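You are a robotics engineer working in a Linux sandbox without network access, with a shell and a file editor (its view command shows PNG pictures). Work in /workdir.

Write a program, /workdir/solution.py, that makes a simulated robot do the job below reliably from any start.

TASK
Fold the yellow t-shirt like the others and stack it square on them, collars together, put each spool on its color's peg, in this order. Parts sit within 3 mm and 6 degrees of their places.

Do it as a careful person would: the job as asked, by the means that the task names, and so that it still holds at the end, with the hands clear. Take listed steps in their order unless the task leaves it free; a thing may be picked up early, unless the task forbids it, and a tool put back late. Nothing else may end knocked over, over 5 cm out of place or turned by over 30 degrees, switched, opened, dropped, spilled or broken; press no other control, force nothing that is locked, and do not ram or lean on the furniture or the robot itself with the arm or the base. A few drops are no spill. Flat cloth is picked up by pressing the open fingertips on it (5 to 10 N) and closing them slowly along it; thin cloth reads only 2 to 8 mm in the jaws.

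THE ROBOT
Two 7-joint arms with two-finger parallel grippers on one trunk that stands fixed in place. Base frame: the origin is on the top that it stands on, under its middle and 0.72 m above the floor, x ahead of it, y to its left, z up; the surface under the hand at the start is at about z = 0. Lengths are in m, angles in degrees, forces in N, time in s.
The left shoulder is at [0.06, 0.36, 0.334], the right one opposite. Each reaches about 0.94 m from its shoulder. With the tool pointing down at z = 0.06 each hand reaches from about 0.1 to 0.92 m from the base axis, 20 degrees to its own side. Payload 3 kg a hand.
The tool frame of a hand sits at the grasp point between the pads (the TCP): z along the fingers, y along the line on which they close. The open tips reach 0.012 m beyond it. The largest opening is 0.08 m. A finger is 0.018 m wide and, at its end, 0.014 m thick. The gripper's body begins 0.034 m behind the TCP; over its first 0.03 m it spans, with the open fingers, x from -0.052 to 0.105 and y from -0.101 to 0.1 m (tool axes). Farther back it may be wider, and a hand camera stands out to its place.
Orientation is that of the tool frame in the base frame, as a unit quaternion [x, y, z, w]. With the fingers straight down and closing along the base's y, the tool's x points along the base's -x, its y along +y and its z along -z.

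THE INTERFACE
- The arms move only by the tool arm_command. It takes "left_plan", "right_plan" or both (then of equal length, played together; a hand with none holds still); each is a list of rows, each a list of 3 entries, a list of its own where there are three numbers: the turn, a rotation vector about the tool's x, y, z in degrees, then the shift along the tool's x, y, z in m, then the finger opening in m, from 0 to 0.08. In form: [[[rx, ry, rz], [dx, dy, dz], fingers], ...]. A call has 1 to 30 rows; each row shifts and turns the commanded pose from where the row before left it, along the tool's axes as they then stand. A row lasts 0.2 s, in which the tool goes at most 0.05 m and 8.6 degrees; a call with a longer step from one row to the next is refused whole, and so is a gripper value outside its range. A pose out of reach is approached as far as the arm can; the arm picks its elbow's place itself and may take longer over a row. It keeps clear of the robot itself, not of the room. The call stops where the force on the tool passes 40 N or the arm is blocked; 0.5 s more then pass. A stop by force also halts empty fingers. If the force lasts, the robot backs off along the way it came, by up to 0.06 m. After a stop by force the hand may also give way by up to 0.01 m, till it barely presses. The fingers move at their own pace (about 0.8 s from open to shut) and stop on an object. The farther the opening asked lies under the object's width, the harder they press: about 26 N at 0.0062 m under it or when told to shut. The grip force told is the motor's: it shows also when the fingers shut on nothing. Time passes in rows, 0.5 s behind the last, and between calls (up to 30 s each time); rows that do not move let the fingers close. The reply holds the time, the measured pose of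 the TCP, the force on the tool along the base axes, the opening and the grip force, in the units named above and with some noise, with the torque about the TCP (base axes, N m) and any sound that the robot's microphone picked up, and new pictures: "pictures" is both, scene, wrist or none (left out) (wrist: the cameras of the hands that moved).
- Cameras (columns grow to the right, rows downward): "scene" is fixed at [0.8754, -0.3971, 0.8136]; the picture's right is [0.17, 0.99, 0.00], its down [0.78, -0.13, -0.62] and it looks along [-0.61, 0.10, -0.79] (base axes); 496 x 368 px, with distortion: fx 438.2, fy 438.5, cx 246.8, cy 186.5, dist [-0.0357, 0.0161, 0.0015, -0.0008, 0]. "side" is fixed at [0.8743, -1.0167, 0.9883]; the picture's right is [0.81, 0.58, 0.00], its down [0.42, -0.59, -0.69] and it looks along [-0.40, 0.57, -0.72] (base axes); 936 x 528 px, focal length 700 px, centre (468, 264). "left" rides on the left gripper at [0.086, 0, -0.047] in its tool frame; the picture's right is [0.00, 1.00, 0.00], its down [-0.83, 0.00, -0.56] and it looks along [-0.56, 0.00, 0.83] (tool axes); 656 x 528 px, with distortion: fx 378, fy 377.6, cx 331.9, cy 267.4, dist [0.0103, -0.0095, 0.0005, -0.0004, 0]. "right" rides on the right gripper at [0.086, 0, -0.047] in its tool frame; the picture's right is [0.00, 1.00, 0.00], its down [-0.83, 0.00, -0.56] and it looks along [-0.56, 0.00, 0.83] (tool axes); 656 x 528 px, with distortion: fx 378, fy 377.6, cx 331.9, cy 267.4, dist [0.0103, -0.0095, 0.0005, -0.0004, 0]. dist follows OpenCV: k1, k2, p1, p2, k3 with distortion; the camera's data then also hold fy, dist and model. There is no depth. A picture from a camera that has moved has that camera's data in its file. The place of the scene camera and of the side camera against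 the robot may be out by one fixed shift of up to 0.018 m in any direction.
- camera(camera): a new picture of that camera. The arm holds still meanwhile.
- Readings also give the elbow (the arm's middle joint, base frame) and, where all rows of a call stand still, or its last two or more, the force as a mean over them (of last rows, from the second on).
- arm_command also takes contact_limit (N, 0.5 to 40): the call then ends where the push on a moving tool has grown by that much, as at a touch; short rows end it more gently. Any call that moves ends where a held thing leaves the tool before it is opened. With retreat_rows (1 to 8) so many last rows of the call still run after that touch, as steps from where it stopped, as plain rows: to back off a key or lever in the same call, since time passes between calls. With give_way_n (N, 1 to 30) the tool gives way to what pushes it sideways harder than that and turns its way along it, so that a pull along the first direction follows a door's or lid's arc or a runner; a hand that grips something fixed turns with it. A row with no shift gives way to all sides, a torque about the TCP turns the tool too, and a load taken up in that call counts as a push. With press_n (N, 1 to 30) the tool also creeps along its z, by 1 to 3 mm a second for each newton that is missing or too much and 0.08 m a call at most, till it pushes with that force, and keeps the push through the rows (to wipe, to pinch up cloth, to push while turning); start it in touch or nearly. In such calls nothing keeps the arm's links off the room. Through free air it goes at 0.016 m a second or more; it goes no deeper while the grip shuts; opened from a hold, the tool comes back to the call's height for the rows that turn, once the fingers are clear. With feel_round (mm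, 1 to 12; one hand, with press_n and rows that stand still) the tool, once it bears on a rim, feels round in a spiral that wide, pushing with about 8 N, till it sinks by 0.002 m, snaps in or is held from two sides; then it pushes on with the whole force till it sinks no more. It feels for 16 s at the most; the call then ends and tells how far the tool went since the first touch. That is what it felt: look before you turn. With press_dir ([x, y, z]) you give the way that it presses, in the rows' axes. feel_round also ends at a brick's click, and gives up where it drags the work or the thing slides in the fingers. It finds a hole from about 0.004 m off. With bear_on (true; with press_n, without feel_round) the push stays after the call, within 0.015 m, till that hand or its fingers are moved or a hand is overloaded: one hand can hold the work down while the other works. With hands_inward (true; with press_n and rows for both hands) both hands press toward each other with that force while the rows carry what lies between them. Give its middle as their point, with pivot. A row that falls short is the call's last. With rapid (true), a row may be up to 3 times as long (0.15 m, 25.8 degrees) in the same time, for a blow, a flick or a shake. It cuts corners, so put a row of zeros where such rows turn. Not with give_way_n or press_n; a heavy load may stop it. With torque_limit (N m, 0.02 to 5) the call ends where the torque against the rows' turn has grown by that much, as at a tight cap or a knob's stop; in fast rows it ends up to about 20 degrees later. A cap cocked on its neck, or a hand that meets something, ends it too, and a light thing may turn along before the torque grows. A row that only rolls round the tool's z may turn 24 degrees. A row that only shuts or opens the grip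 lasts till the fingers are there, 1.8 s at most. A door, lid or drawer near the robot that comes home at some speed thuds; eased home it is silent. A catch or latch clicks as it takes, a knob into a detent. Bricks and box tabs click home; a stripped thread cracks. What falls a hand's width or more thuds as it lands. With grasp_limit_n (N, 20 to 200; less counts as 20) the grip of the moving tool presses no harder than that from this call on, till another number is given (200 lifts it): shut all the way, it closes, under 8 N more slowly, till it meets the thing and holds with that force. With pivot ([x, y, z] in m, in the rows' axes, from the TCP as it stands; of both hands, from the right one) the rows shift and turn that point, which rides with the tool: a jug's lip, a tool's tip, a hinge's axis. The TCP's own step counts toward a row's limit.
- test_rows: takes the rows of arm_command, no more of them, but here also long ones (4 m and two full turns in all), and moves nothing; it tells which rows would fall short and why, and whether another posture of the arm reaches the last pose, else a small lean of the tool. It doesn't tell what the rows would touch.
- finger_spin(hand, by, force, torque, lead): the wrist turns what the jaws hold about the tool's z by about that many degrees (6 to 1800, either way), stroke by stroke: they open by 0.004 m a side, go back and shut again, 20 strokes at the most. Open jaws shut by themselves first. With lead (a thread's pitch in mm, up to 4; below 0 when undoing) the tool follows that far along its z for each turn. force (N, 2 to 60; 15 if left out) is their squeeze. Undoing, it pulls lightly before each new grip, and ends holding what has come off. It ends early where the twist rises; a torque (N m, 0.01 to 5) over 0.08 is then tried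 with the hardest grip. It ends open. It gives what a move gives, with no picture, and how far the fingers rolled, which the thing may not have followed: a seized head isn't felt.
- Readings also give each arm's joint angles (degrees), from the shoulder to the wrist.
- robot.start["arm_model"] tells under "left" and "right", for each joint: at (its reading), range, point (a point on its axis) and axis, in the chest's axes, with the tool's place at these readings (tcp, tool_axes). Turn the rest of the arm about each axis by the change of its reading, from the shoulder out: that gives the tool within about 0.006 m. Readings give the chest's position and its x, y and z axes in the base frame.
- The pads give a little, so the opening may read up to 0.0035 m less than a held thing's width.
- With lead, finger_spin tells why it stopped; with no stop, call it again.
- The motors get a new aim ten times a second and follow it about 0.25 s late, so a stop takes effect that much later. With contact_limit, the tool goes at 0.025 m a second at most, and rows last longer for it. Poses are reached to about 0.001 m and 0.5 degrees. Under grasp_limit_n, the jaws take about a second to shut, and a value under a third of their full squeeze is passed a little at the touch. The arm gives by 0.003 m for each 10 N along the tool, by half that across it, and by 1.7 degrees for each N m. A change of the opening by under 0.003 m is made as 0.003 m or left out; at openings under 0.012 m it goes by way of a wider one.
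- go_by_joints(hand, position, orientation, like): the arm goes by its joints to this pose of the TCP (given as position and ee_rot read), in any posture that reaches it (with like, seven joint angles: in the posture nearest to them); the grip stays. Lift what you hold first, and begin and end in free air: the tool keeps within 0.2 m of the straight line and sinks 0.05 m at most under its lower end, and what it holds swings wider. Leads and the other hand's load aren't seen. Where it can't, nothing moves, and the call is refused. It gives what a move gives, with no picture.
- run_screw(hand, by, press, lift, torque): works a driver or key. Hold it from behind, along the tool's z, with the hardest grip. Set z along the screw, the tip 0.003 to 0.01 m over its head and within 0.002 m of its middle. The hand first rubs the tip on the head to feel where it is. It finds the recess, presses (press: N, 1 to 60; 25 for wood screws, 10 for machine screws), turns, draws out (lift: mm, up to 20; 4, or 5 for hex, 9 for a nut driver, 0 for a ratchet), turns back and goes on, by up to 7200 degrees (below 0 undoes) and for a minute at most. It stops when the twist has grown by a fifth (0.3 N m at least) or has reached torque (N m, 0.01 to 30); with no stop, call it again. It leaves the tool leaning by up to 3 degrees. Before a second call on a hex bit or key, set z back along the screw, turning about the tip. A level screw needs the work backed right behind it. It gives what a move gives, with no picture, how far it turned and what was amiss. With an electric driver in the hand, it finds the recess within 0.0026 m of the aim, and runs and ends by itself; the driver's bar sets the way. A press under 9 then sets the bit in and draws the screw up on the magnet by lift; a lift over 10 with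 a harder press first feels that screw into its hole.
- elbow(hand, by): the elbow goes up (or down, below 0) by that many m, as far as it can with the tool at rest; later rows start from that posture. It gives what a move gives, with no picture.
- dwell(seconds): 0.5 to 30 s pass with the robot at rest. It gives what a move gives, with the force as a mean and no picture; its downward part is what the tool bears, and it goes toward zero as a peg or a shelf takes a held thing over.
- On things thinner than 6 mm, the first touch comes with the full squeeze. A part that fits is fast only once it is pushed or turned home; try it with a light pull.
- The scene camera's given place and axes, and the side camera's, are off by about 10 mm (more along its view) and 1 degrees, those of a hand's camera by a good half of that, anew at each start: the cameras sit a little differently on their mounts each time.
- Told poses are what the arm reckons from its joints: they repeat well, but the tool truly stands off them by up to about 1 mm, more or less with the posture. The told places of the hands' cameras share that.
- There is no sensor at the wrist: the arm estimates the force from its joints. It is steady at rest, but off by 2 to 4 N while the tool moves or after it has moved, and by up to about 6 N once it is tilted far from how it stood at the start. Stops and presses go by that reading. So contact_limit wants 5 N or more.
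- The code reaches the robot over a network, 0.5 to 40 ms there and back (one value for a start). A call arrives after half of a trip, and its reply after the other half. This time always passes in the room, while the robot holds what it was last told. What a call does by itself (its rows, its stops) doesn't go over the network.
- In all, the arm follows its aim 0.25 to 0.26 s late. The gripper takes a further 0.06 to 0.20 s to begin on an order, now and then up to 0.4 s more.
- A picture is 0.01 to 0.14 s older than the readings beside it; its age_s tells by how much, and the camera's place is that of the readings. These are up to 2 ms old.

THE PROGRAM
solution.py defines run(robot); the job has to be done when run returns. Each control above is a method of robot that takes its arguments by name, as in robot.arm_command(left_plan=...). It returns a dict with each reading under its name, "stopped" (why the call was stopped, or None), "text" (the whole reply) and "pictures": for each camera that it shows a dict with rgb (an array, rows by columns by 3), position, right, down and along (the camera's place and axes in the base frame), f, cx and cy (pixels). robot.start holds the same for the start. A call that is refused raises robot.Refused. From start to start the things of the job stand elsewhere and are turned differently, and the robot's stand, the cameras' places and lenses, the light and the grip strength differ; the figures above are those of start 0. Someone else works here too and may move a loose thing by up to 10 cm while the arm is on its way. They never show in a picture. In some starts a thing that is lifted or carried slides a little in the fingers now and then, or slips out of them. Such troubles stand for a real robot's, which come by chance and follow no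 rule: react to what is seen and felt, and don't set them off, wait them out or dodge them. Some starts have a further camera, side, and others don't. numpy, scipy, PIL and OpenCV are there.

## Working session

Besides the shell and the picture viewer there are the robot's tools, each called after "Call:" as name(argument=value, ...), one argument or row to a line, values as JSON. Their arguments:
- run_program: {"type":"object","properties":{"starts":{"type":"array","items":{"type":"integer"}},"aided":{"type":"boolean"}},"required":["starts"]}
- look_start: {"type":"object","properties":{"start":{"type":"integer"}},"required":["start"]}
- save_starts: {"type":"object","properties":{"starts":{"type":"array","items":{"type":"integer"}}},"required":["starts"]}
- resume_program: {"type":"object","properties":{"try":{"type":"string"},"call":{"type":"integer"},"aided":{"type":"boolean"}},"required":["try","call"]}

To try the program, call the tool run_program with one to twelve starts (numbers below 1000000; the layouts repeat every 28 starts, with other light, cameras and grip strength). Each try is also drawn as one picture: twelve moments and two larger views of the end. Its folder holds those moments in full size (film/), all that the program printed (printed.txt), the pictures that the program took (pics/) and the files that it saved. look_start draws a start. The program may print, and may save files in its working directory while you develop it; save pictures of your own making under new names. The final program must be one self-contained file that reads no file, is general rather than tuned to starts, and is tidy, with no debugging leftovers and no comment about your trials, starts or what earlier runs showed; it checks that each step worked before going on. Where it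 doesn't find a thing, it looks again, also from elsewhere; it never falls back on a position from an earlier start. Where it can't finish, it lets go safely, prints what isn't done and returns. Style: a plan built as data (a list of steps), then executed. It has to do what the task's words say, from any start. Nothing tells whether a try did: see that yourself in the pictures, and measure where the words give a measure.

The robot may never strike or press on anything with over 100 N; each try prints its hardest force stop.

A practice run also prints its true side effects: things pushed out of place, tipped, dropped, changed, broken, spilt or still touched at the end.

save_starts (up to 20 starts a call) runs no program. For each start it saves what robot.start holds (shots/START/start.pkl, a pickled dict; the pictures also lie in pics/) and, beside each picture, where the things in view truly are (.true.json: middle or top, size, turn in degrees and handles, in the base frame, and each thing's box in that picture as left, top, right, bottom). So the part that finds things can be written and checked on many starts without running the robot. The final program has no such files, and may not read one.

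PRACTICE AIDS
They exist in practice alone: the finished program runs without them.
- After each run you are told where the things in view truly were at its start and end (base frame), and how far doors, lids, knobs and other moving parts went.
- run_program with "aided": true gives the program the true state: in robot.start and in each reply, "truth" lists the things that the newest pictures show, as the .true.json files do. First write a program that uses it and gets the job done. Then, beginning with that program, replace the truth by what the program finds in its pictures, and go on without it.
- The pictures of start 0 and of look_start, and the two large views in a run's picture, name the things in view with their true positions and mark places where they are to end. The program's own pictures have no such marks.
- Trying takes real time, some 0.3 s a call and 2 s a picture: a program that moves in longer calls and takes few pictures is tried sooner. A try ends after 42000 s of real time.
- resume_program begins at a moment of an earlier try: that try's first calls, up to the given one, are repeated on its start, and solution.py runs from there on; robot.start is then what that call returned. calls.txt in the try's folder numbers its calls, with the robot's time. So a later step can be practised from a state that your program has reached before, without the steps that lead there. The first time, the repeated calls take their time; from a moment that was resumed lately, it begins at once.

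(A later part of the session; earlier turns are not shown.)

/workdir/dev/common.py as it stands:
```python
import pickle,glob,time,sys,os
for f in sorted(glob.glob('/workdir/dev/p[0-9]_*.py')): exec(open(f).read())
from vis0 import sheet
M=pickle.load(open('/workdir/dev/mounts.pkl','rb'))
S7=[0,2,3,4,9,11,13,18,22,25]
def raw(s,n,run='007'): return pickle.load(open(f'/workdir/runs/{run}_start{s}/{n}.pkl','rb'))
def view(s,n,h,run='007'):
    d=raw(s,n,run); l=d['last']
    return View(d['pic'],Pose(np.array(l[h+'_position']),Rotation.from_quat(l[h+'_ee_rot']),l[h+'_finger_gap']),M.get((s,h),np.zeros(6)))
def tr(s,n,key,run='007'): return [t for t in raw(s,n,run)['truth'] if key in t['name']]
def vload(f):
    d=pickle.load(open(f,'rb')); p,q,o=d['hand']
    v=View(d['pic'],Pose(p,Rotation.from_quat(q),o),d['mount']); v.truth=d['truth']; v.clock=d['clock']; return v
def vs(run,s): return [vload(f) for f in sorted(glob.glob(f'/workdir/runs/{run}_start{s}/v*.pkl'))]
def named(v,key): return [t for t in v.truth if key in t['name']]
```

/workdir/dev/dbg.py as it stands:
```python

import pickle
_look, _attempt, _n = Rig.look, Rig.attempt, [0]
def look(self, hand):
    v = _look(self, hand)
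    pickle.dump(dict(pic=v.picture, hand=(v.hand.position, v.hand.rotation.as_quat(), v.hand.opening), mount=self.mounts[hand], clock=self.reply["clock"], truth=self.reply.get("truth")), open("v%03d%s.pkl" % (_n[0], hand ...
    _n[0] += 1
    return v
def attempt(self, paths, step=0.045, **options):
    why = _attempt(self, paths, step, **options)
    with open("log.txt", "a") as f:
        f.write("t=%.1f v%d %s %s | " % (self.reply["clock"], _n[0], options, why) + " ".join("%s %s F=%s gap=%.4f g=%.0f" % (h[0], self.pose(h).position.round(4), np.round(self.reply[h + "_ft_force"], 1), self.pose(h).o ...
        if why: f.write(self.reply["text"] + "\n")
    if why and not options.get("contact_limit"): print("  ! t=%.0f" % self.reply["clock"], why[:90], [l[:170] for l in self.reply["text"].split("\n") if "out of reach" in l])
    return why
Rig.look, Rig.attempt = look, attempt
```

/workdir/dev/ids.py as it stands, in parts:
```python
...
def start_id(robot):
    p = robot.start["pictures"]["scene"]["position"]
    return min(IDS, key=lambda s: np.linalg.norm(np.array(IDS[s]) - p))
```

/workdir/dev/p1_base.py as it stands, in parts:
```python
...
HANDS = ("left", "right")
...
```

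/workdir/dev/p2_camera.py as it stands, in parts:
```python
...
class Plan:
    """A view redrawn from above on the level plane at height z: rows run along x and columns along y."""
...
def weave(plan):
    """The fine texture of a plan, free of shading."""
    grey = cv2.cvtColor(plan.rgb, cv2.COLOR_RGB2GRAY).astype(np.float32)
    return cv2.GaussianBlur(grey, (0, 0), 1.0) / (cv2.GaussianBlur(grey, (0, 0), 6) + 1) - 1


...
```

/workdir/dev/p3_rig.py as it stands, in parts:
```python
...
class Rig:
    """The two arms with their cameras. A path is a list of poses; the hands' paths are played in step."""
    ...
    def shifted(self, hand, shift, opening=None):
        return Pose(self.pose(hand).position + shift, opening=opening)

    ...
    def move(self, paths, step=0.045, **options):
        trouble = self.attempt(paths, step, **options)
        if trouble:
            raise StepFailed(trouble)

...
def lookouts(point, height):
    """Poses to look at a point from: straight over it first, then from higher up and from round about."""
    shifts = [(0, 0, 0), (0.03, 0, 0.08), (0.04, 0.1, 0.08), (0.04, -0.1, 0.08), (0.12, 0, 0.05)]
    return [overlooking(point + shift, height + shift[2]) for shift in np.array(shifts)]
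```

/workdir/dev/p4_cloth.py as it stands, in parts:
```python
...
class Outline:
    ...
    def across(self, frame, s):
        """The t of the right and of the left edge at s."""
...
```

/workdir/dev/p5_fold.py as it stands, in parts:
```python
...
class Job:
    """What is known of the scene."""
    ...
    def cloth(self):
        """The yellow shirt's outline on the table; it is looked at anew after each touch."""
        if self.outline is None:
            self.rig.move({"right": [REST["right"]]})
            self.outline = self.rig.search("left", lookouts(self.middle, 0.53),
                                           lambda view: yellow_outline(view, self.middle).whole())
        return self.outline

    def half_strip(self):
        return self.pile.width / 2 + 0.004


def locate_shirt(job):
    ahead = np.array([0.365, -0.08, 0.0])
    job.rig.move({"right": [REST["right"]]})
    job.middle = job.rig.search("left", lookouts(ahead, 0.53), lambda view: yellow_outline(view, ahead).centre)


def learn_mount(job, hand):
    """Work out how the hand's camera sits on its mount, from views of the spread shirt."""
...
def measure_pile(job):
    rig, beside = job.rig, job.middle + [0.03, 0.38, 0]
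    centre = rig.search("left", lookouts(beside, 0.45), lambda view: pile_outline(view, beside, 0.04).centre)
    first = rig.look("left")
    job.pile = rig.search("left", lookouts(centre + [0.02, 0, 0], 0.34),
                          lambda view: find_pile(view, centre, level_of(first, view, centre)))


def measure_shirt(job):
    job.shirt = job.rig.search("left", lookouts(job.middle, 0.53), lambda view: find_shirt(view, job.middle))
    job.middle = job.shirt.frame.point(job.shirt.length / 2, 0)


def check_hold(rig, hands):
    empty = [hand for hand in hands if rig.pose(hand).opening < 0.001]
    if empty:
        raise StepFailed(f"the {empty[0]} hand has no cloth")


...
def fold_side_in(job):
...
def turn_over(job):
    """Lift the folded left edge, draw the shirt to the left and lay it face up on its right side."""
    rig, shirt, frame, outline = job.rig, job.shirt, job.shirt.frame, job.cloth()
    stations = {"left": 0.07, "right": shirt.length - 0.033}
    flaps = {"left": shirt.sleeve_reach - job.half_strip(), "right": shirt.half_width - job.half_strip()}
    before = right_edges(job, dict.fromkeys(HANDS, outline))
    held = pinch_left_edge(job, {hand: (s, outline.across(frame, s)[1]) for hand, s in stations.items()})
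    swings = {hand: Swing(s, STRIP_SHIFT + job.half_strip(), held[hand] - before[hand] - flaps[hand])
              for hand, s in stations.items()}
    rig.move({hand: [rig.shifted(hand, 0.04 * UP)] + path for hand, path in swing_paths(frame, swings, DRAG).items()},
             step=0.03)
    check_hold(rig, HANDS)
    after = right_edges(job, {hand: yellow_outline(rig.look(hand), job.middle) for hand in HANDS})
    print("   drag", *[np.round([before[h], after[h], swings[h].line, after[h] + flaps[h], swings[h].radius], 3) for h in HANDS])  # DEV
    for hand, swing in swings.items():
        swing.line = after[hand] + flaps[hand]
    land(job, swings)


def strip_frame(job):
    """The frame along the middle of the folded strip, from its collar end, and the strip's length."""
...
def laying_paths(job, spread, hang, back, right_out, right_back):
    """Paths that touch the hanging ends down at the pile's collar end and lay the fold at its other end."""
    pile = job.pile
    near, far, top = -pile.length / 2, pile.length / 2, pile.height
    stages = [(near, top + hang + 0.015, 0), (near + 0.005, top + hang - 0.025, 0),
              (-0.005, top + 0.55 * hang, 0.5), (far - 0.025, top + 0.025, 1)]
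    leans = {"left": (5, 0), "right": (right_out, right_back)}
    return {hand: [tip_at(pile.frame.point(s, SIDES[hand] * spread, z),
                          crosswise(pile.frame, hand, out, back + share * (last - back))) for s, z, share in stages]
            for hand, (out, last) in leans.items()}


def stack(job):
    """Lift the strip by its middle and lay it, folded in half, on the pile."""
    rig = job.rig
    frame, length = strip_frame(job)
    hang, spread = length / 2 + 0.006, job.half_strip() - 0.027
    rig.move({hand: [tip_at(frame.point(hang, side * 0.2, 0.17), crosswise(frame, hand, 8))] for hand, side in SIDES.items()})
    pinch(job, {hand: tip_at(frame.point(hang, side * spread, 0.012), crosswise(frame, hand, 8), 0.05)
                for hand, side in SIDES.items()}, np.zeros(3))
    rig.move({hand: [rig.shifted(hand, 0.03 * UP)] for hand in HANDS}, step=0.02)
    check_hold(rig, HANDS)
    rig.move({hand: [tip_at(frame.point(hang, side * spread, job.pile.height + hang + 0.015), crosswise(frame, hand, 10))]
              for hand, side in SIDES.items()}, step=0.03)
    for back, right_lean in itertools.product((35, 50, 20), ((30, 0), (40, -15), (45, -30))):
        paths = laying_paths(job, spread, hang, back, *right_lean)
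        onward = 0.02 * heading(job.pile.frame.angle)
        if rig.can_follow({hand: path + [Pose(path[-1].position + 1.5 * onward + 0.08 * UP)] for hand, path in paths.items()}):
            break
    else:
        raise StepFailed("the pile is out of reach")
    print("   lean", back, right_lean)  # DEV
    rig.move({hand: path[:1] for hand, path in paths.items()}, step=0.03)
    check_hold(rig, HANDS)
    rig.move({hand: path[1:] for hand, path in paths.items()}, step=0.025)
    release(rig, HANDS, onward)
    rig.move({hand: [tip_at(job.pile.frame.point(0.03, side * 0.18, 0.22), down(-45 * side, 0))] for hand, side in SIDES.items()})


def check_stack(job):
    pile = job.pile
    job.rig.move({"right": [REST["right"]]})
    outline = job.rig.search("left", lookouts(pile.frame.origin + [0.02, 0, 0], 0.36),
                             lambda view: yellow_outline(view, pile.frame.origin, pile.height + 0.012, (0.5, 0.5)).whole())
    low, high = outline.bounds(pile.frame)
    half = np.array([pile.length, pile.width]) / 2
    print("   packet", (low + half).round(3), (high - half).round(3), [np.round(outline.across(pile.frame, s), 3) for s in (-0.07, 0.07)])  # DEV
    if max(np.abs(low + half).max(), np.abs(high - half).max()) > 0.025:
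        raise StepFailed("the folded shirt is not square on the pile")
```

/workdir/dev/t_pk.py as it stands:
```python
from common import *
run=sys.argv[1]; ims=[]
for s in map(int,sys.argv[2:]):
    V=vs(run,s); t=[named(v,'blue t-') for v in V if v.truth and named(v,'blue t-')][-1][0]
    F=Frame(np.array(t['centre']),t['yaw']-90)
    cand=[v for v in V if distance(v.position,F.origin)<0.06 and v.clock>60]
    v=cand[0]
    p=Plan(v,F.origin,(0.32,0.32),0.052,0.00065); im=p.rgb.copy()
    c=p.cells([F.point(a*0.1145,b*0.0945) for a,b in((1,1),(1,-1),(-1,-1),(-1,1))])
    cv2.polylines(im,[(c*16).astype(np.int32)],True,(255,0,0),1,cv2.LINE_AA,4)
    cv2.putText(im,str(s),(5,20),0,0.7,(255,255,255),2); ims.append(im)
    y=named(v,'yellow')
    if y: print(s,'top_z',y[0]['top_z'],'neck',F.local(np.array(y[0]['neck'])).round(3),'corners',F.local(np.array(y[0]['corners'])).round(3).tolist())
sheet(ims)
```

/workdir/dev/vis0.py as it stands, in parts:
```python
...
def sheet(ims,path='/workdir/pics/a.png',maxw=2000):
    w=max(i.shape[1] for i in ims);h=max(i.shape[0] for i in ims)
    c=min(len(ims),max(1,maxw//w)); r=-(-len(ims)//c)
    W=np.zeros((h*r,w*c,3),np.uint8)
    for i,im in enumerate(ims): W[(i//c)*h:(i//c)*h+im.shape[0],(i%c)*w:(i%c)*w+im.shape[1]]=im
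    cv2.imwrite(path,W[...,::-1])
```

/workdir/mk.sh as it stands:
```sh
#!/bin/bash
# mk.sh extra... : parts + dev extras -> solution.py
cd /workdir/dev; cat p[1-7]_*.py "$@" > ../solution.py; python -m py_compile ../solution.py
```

View /workdir/pics/a.png

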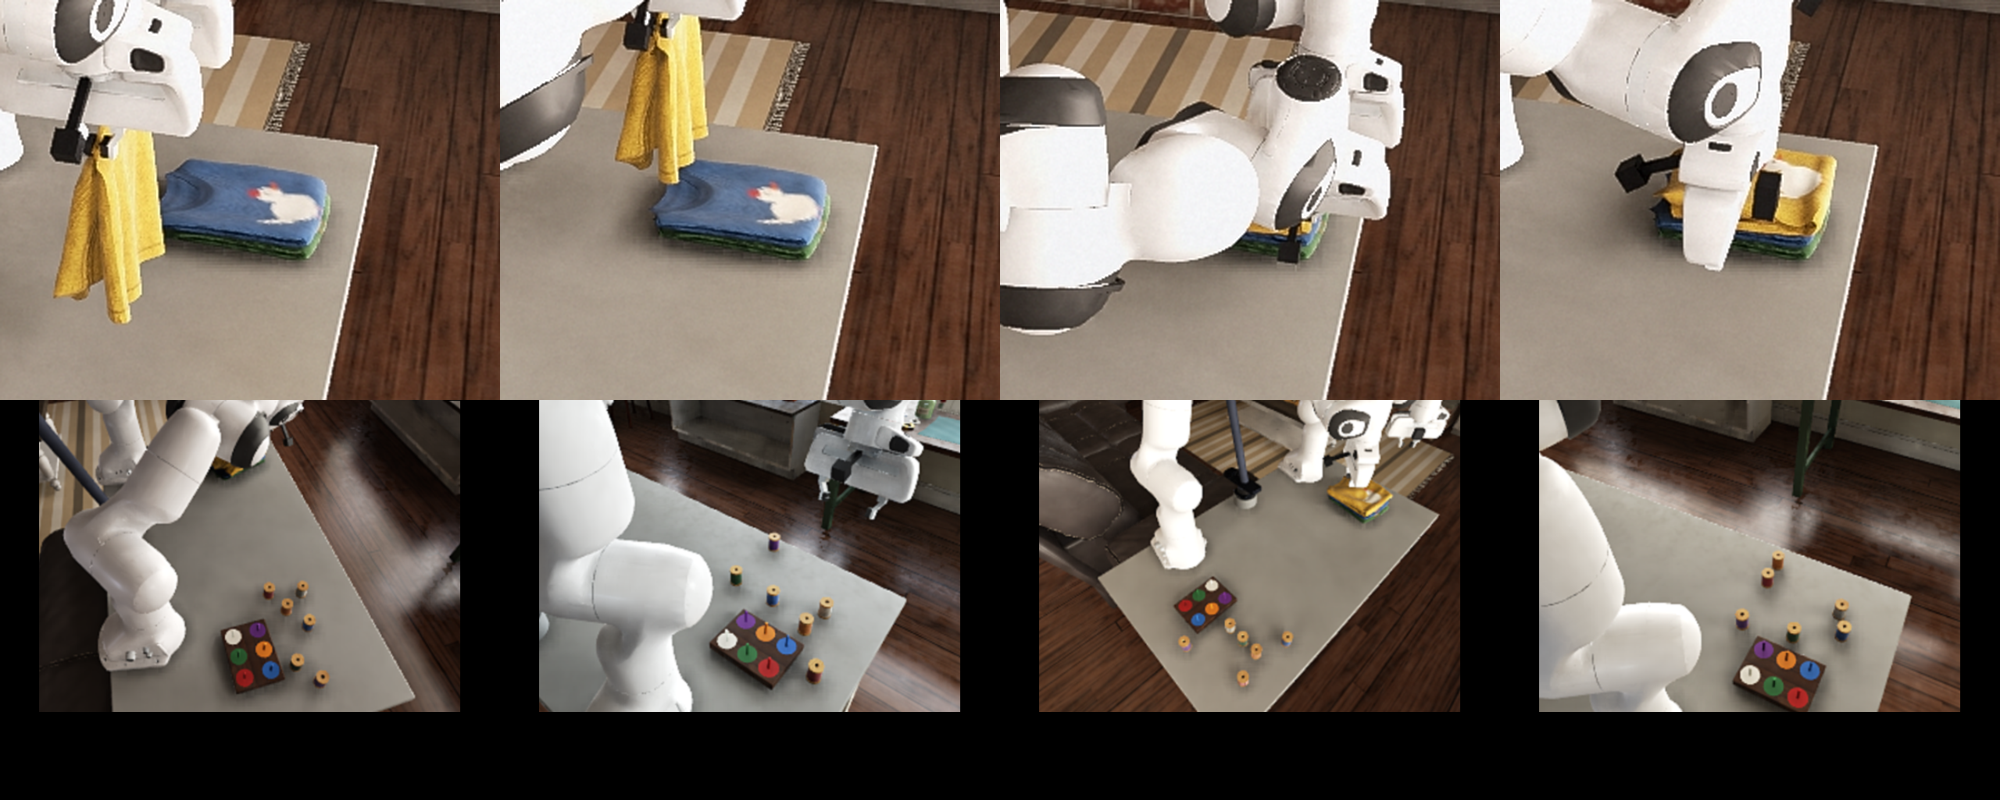

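```bash
cd /workdir/dev; cat > t_b.py <<'E'
from common import *
V=vs('010',4); ims=[cv2.resize(v.rgb,None,fx=0.75,fy=0.75,interpolation=cv2.INTER_AREA)[::-1,::-1] for v in V[-4:]]
sheet(ims)
E
python t_b.py
```

```text
(no output)
```

View /workdir/pics/a.png

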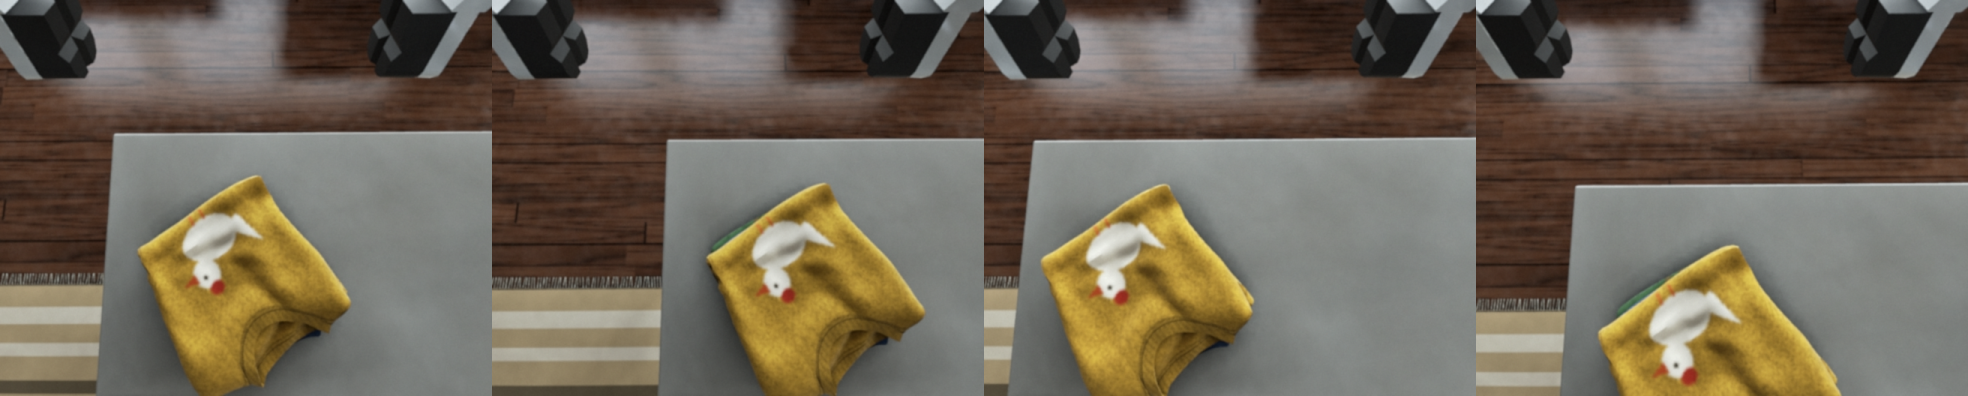

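View /workdir/runs/010_start11/film.png

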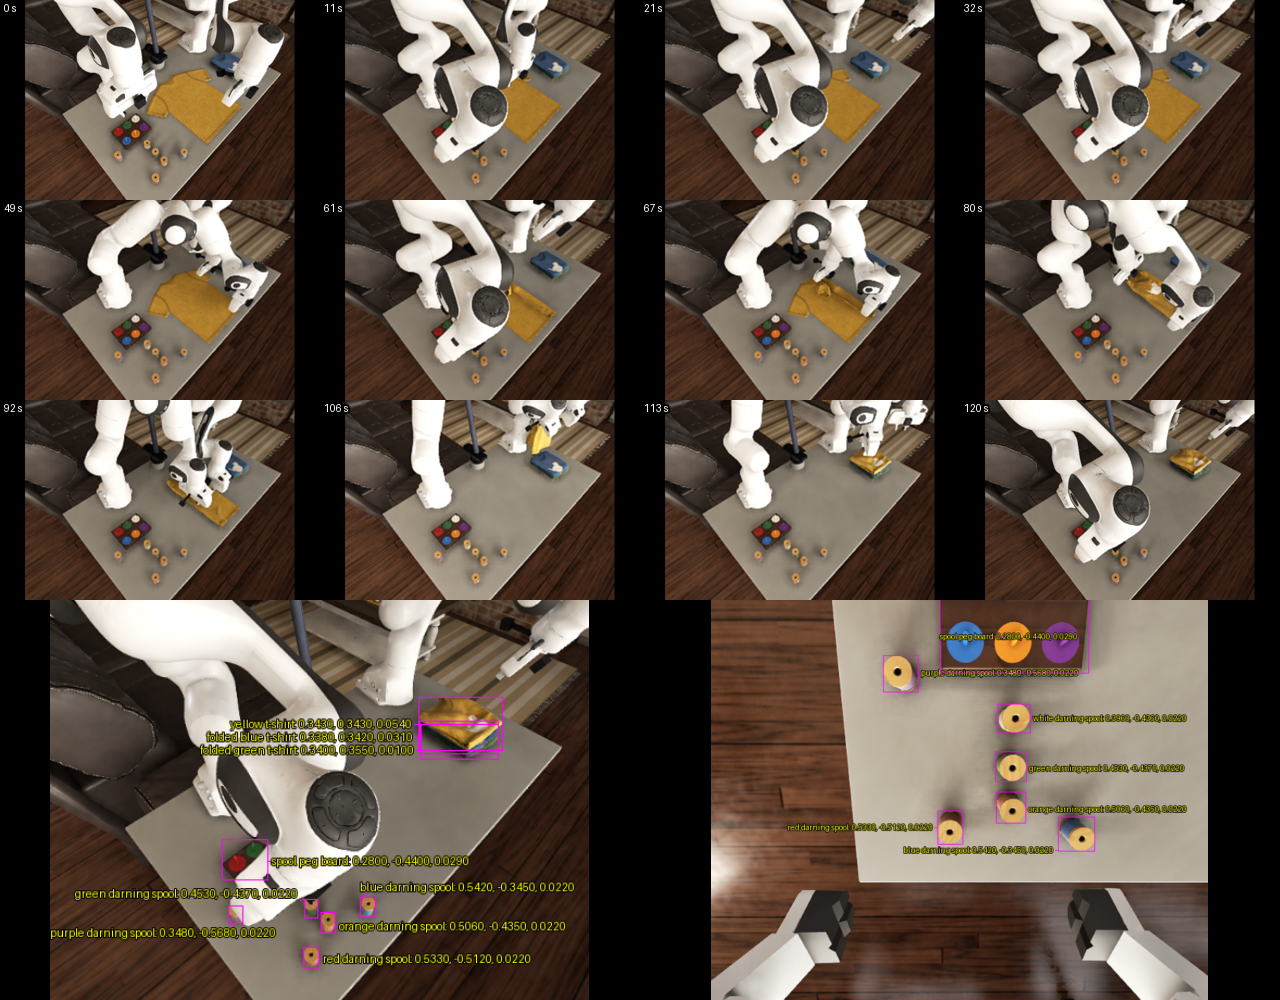

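```bash
cd /workdir/dev; cat >> common.py <<'E'
def heights(V,centre,size,zs,cell=0.001):
    sc=[]
    for z in zs:
        P=[Plan(v,centre,size,z,cell) for v in V]; W=[weave(p)*p.seen for p in P]
        n=0;t=0
        for i,j in itertools.combinations(range(len(V)),2):
            B=lambda x: cv2.GaussianBlur(x.astype(np.float32),(0,0),5)
            t=t+B(W[i]*W[j])/np.sqrt(B(W[i]**2)*B(W[j]**2)+1e-9)
        sc.append(t)
    return np.array(zs)[np.argmax(sc,0)]
def paint(h,lo,hi): return cv2.applyColorMap(np.clip((h-lo)/(hi-lo)*255,0,255).astype(np.uint8),cv2.COLORMAP_TURBO)[...,::-1]
E
cat > t_b.py <<'E'
from common import *
V=vs('010',4); c=(0.41,0.35)
h=heights(V[-5:],c,(0.32,0.32),np.arange(0.03,0.09,0.002))
ims=[Plan(V[-4],c,(0.32,0.32),0.06).rgb,paint(h,0.04,0.085)]
print(np.percentile(h[110:210,110:210],[5,50,95]))
sheet([cv2.resize(np.ascontiguousarray(i),None,fx=1.6,fy=1.6) for i in ims])
E
python t_b.py
```

```text
[0.056 0.062 0.076]
```

View /workdir/pics/a.png

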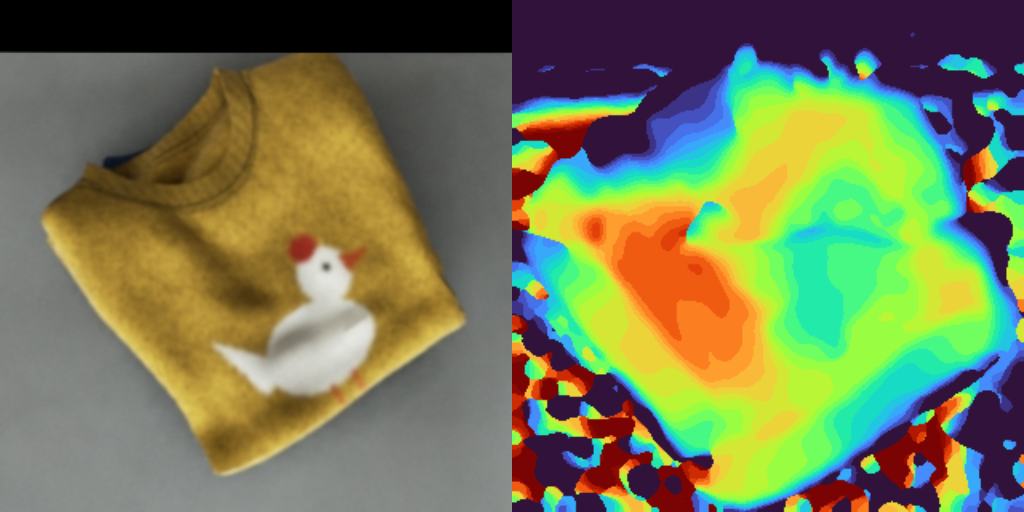

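```bash
cd /workdir/dev
cat ids.py | head -c 600; python - <<'E'
p='p5_fold.py'; s=open(p).read()
s=s.replace("return self.pile.width / 2 + 0.004","return self.pile.width / 2 + K['half']")
s=s.replace('''    stages = [(near, top + hang + 0.015, 0), (near + 0.005, top + hang - 0.025, 0),
              (-0.005, top + 0.55 * hang, 0.5), (far - 0.025, top + 0.025, 1)]
    leans = {"left": (5, 0), "right": (right_out, right_back)}''','''    stages = [(near + K['touch'], top + hang + 0.015, 0), (near + K['touch'] + K['run'], top + hang - K['sink'], 0),
              (K['mid'][0], top + K['mid'][1] * hang, 0.5), (far - K['end'], top + K['low'], 1)]
    leans = {"left": (5, K['last']), "right": (right_out, right_back + K['last'])}''')
s=s.replace("job.half_strip() - 0.027","job.half_strip() - K['inset']")
s=s.replace("itertools.product((35, 50, 20),","itertools.product(K['backs'],")
s=s.replace('''    check_hold(rig, HANDS)
    rig.move({hand: path[1:] for hand, path in paths.items()}, step=0.025)''','''    check_hold(rig, HANDS); shot(rig)  # DEV
    rig.move({hand: path[1:] for hand, path in paths.items()}, step=K['step'])''')
s=s.replace("lookouts(pile.frame.origin + [0.02, 0, 0], 0.36)","lookouts(pile.frame.origin, 0.45)")
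s=s.replace("pile.height + 0.012, (0.5, 0.5)","pile.height + 0.02, (0.5, 0.5)")
s=s.replace("lookouts(centre + [0.02, 0, 0], 0.34)","lookouts(centre - [0, 0.04, 0], 0.38)")
open(p,'w').write(s)
E
cat > e7.py <<'E'
K = dict(half=-0.004, touch=0.0, run=0.005, sink=0.025, mid=(-0.005, 0.55), end=0.02, low=0.025, last=0, inset=0.027, backs=(35, 50, 20), step=0.025)
VAR = {0: {}, 11: {}, 
       1: dict(backs=(0, 20, 35)), 5: dict(backs=(0, 20, 35), inset=0.016),
       2: dict(inset=0.016), 13: dict(inset=0.016, last=25),
       4: dict(touch=-0.025, run=0.03, sink=0.04, mid=(0.015, 0.45)), 18: dict(touch=-0.025, run=0.03, sink=0.04, mid=(0.015, 0.45), last=25),
       9: dict(step=0.049, mid=(0.01, 0.6)), 8: dict(step=0.049, mid=(0.01, 0.6), backs=(0, 20, 35)),
       3: dict(step=0.012, mid=(0.02, 0.72)), 25: dict(touch=0.01, run=-0.01, sink=0.06, mid=(-0.01, 0.35), last=25)}
def shot(rig):
    cam = "side" if "side" in rig.robot.start["pictures"] else "scene"
    cv2.imwrite("shot%d.png" % _n[0], rig.robot.camera(camera=cam)["pictures"][cam]["rgb"][..., ::-1])
def second(rig):
    rig.move({"left": [rig.shifted("left", np.array([0.0, -0.1, 0]))]}); rig.look("left")
def run(robot):
    K.update(VAR[start_id(robot)])
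    job = Job(Rig(robot))
    locate_shirt(job); learn_mount(job, "left"); measure_pile(job); measure_shirt(job)
    try:
        fold_side_in(job)
        turn_over(job)
        o = job.cloth(); f, L = strip_frame(job); second(job.rig)
        print("   strip", round(f.angle, 1), *[np.round(o.across(f, s), 3) for s in (0.05, 0.112, 0.41)])
        stack(job); check_stack(job)
    except StepFailed as e:
        print(e)
    second(job.rig)
E
sed -i '/print("   drag"/d' p5_fold.py; /workdir/mk.sh dbg.py ids.py e7.py
```

```text
IDS = {0: [0.8754, -0.3971, 0.8136], 1: [1.2608, -0.1727, 0.9162], 2: [0.1766, -0.7699, 0.8107], 3: [0.9098, 0.1975, 0.5828], 4: [-0.1072, -0.7034, 0.6886], 5: [0.954, -0.5144, 0.6561], 6: [0.8395, -0.5632, 0.7182], 7: [1.0747, -0.5999, 0.9582], 8: [0.8104, -0.684, 0.687], 9: [0.8312, -0.6467, 0.7023], 10: [0.2524, -0.9256, 0.6238], 11: [0.6897, -0.6378, 0.8031], 12: [1.0555, -0.6178, 1.0279], 13: [-0.084, -0.6499, 0.8184], 14: [0.7542, -0.5781, 0.743], 15: [0.0676, -0.8642, 0.6389], 16: [0.3832, -0.9518, 0.8393], 17: [0.9836, -0.5067, 0.604], 18: [1.1012, -0.4706, 1.0684], 19: [0.7389, -1.102
```

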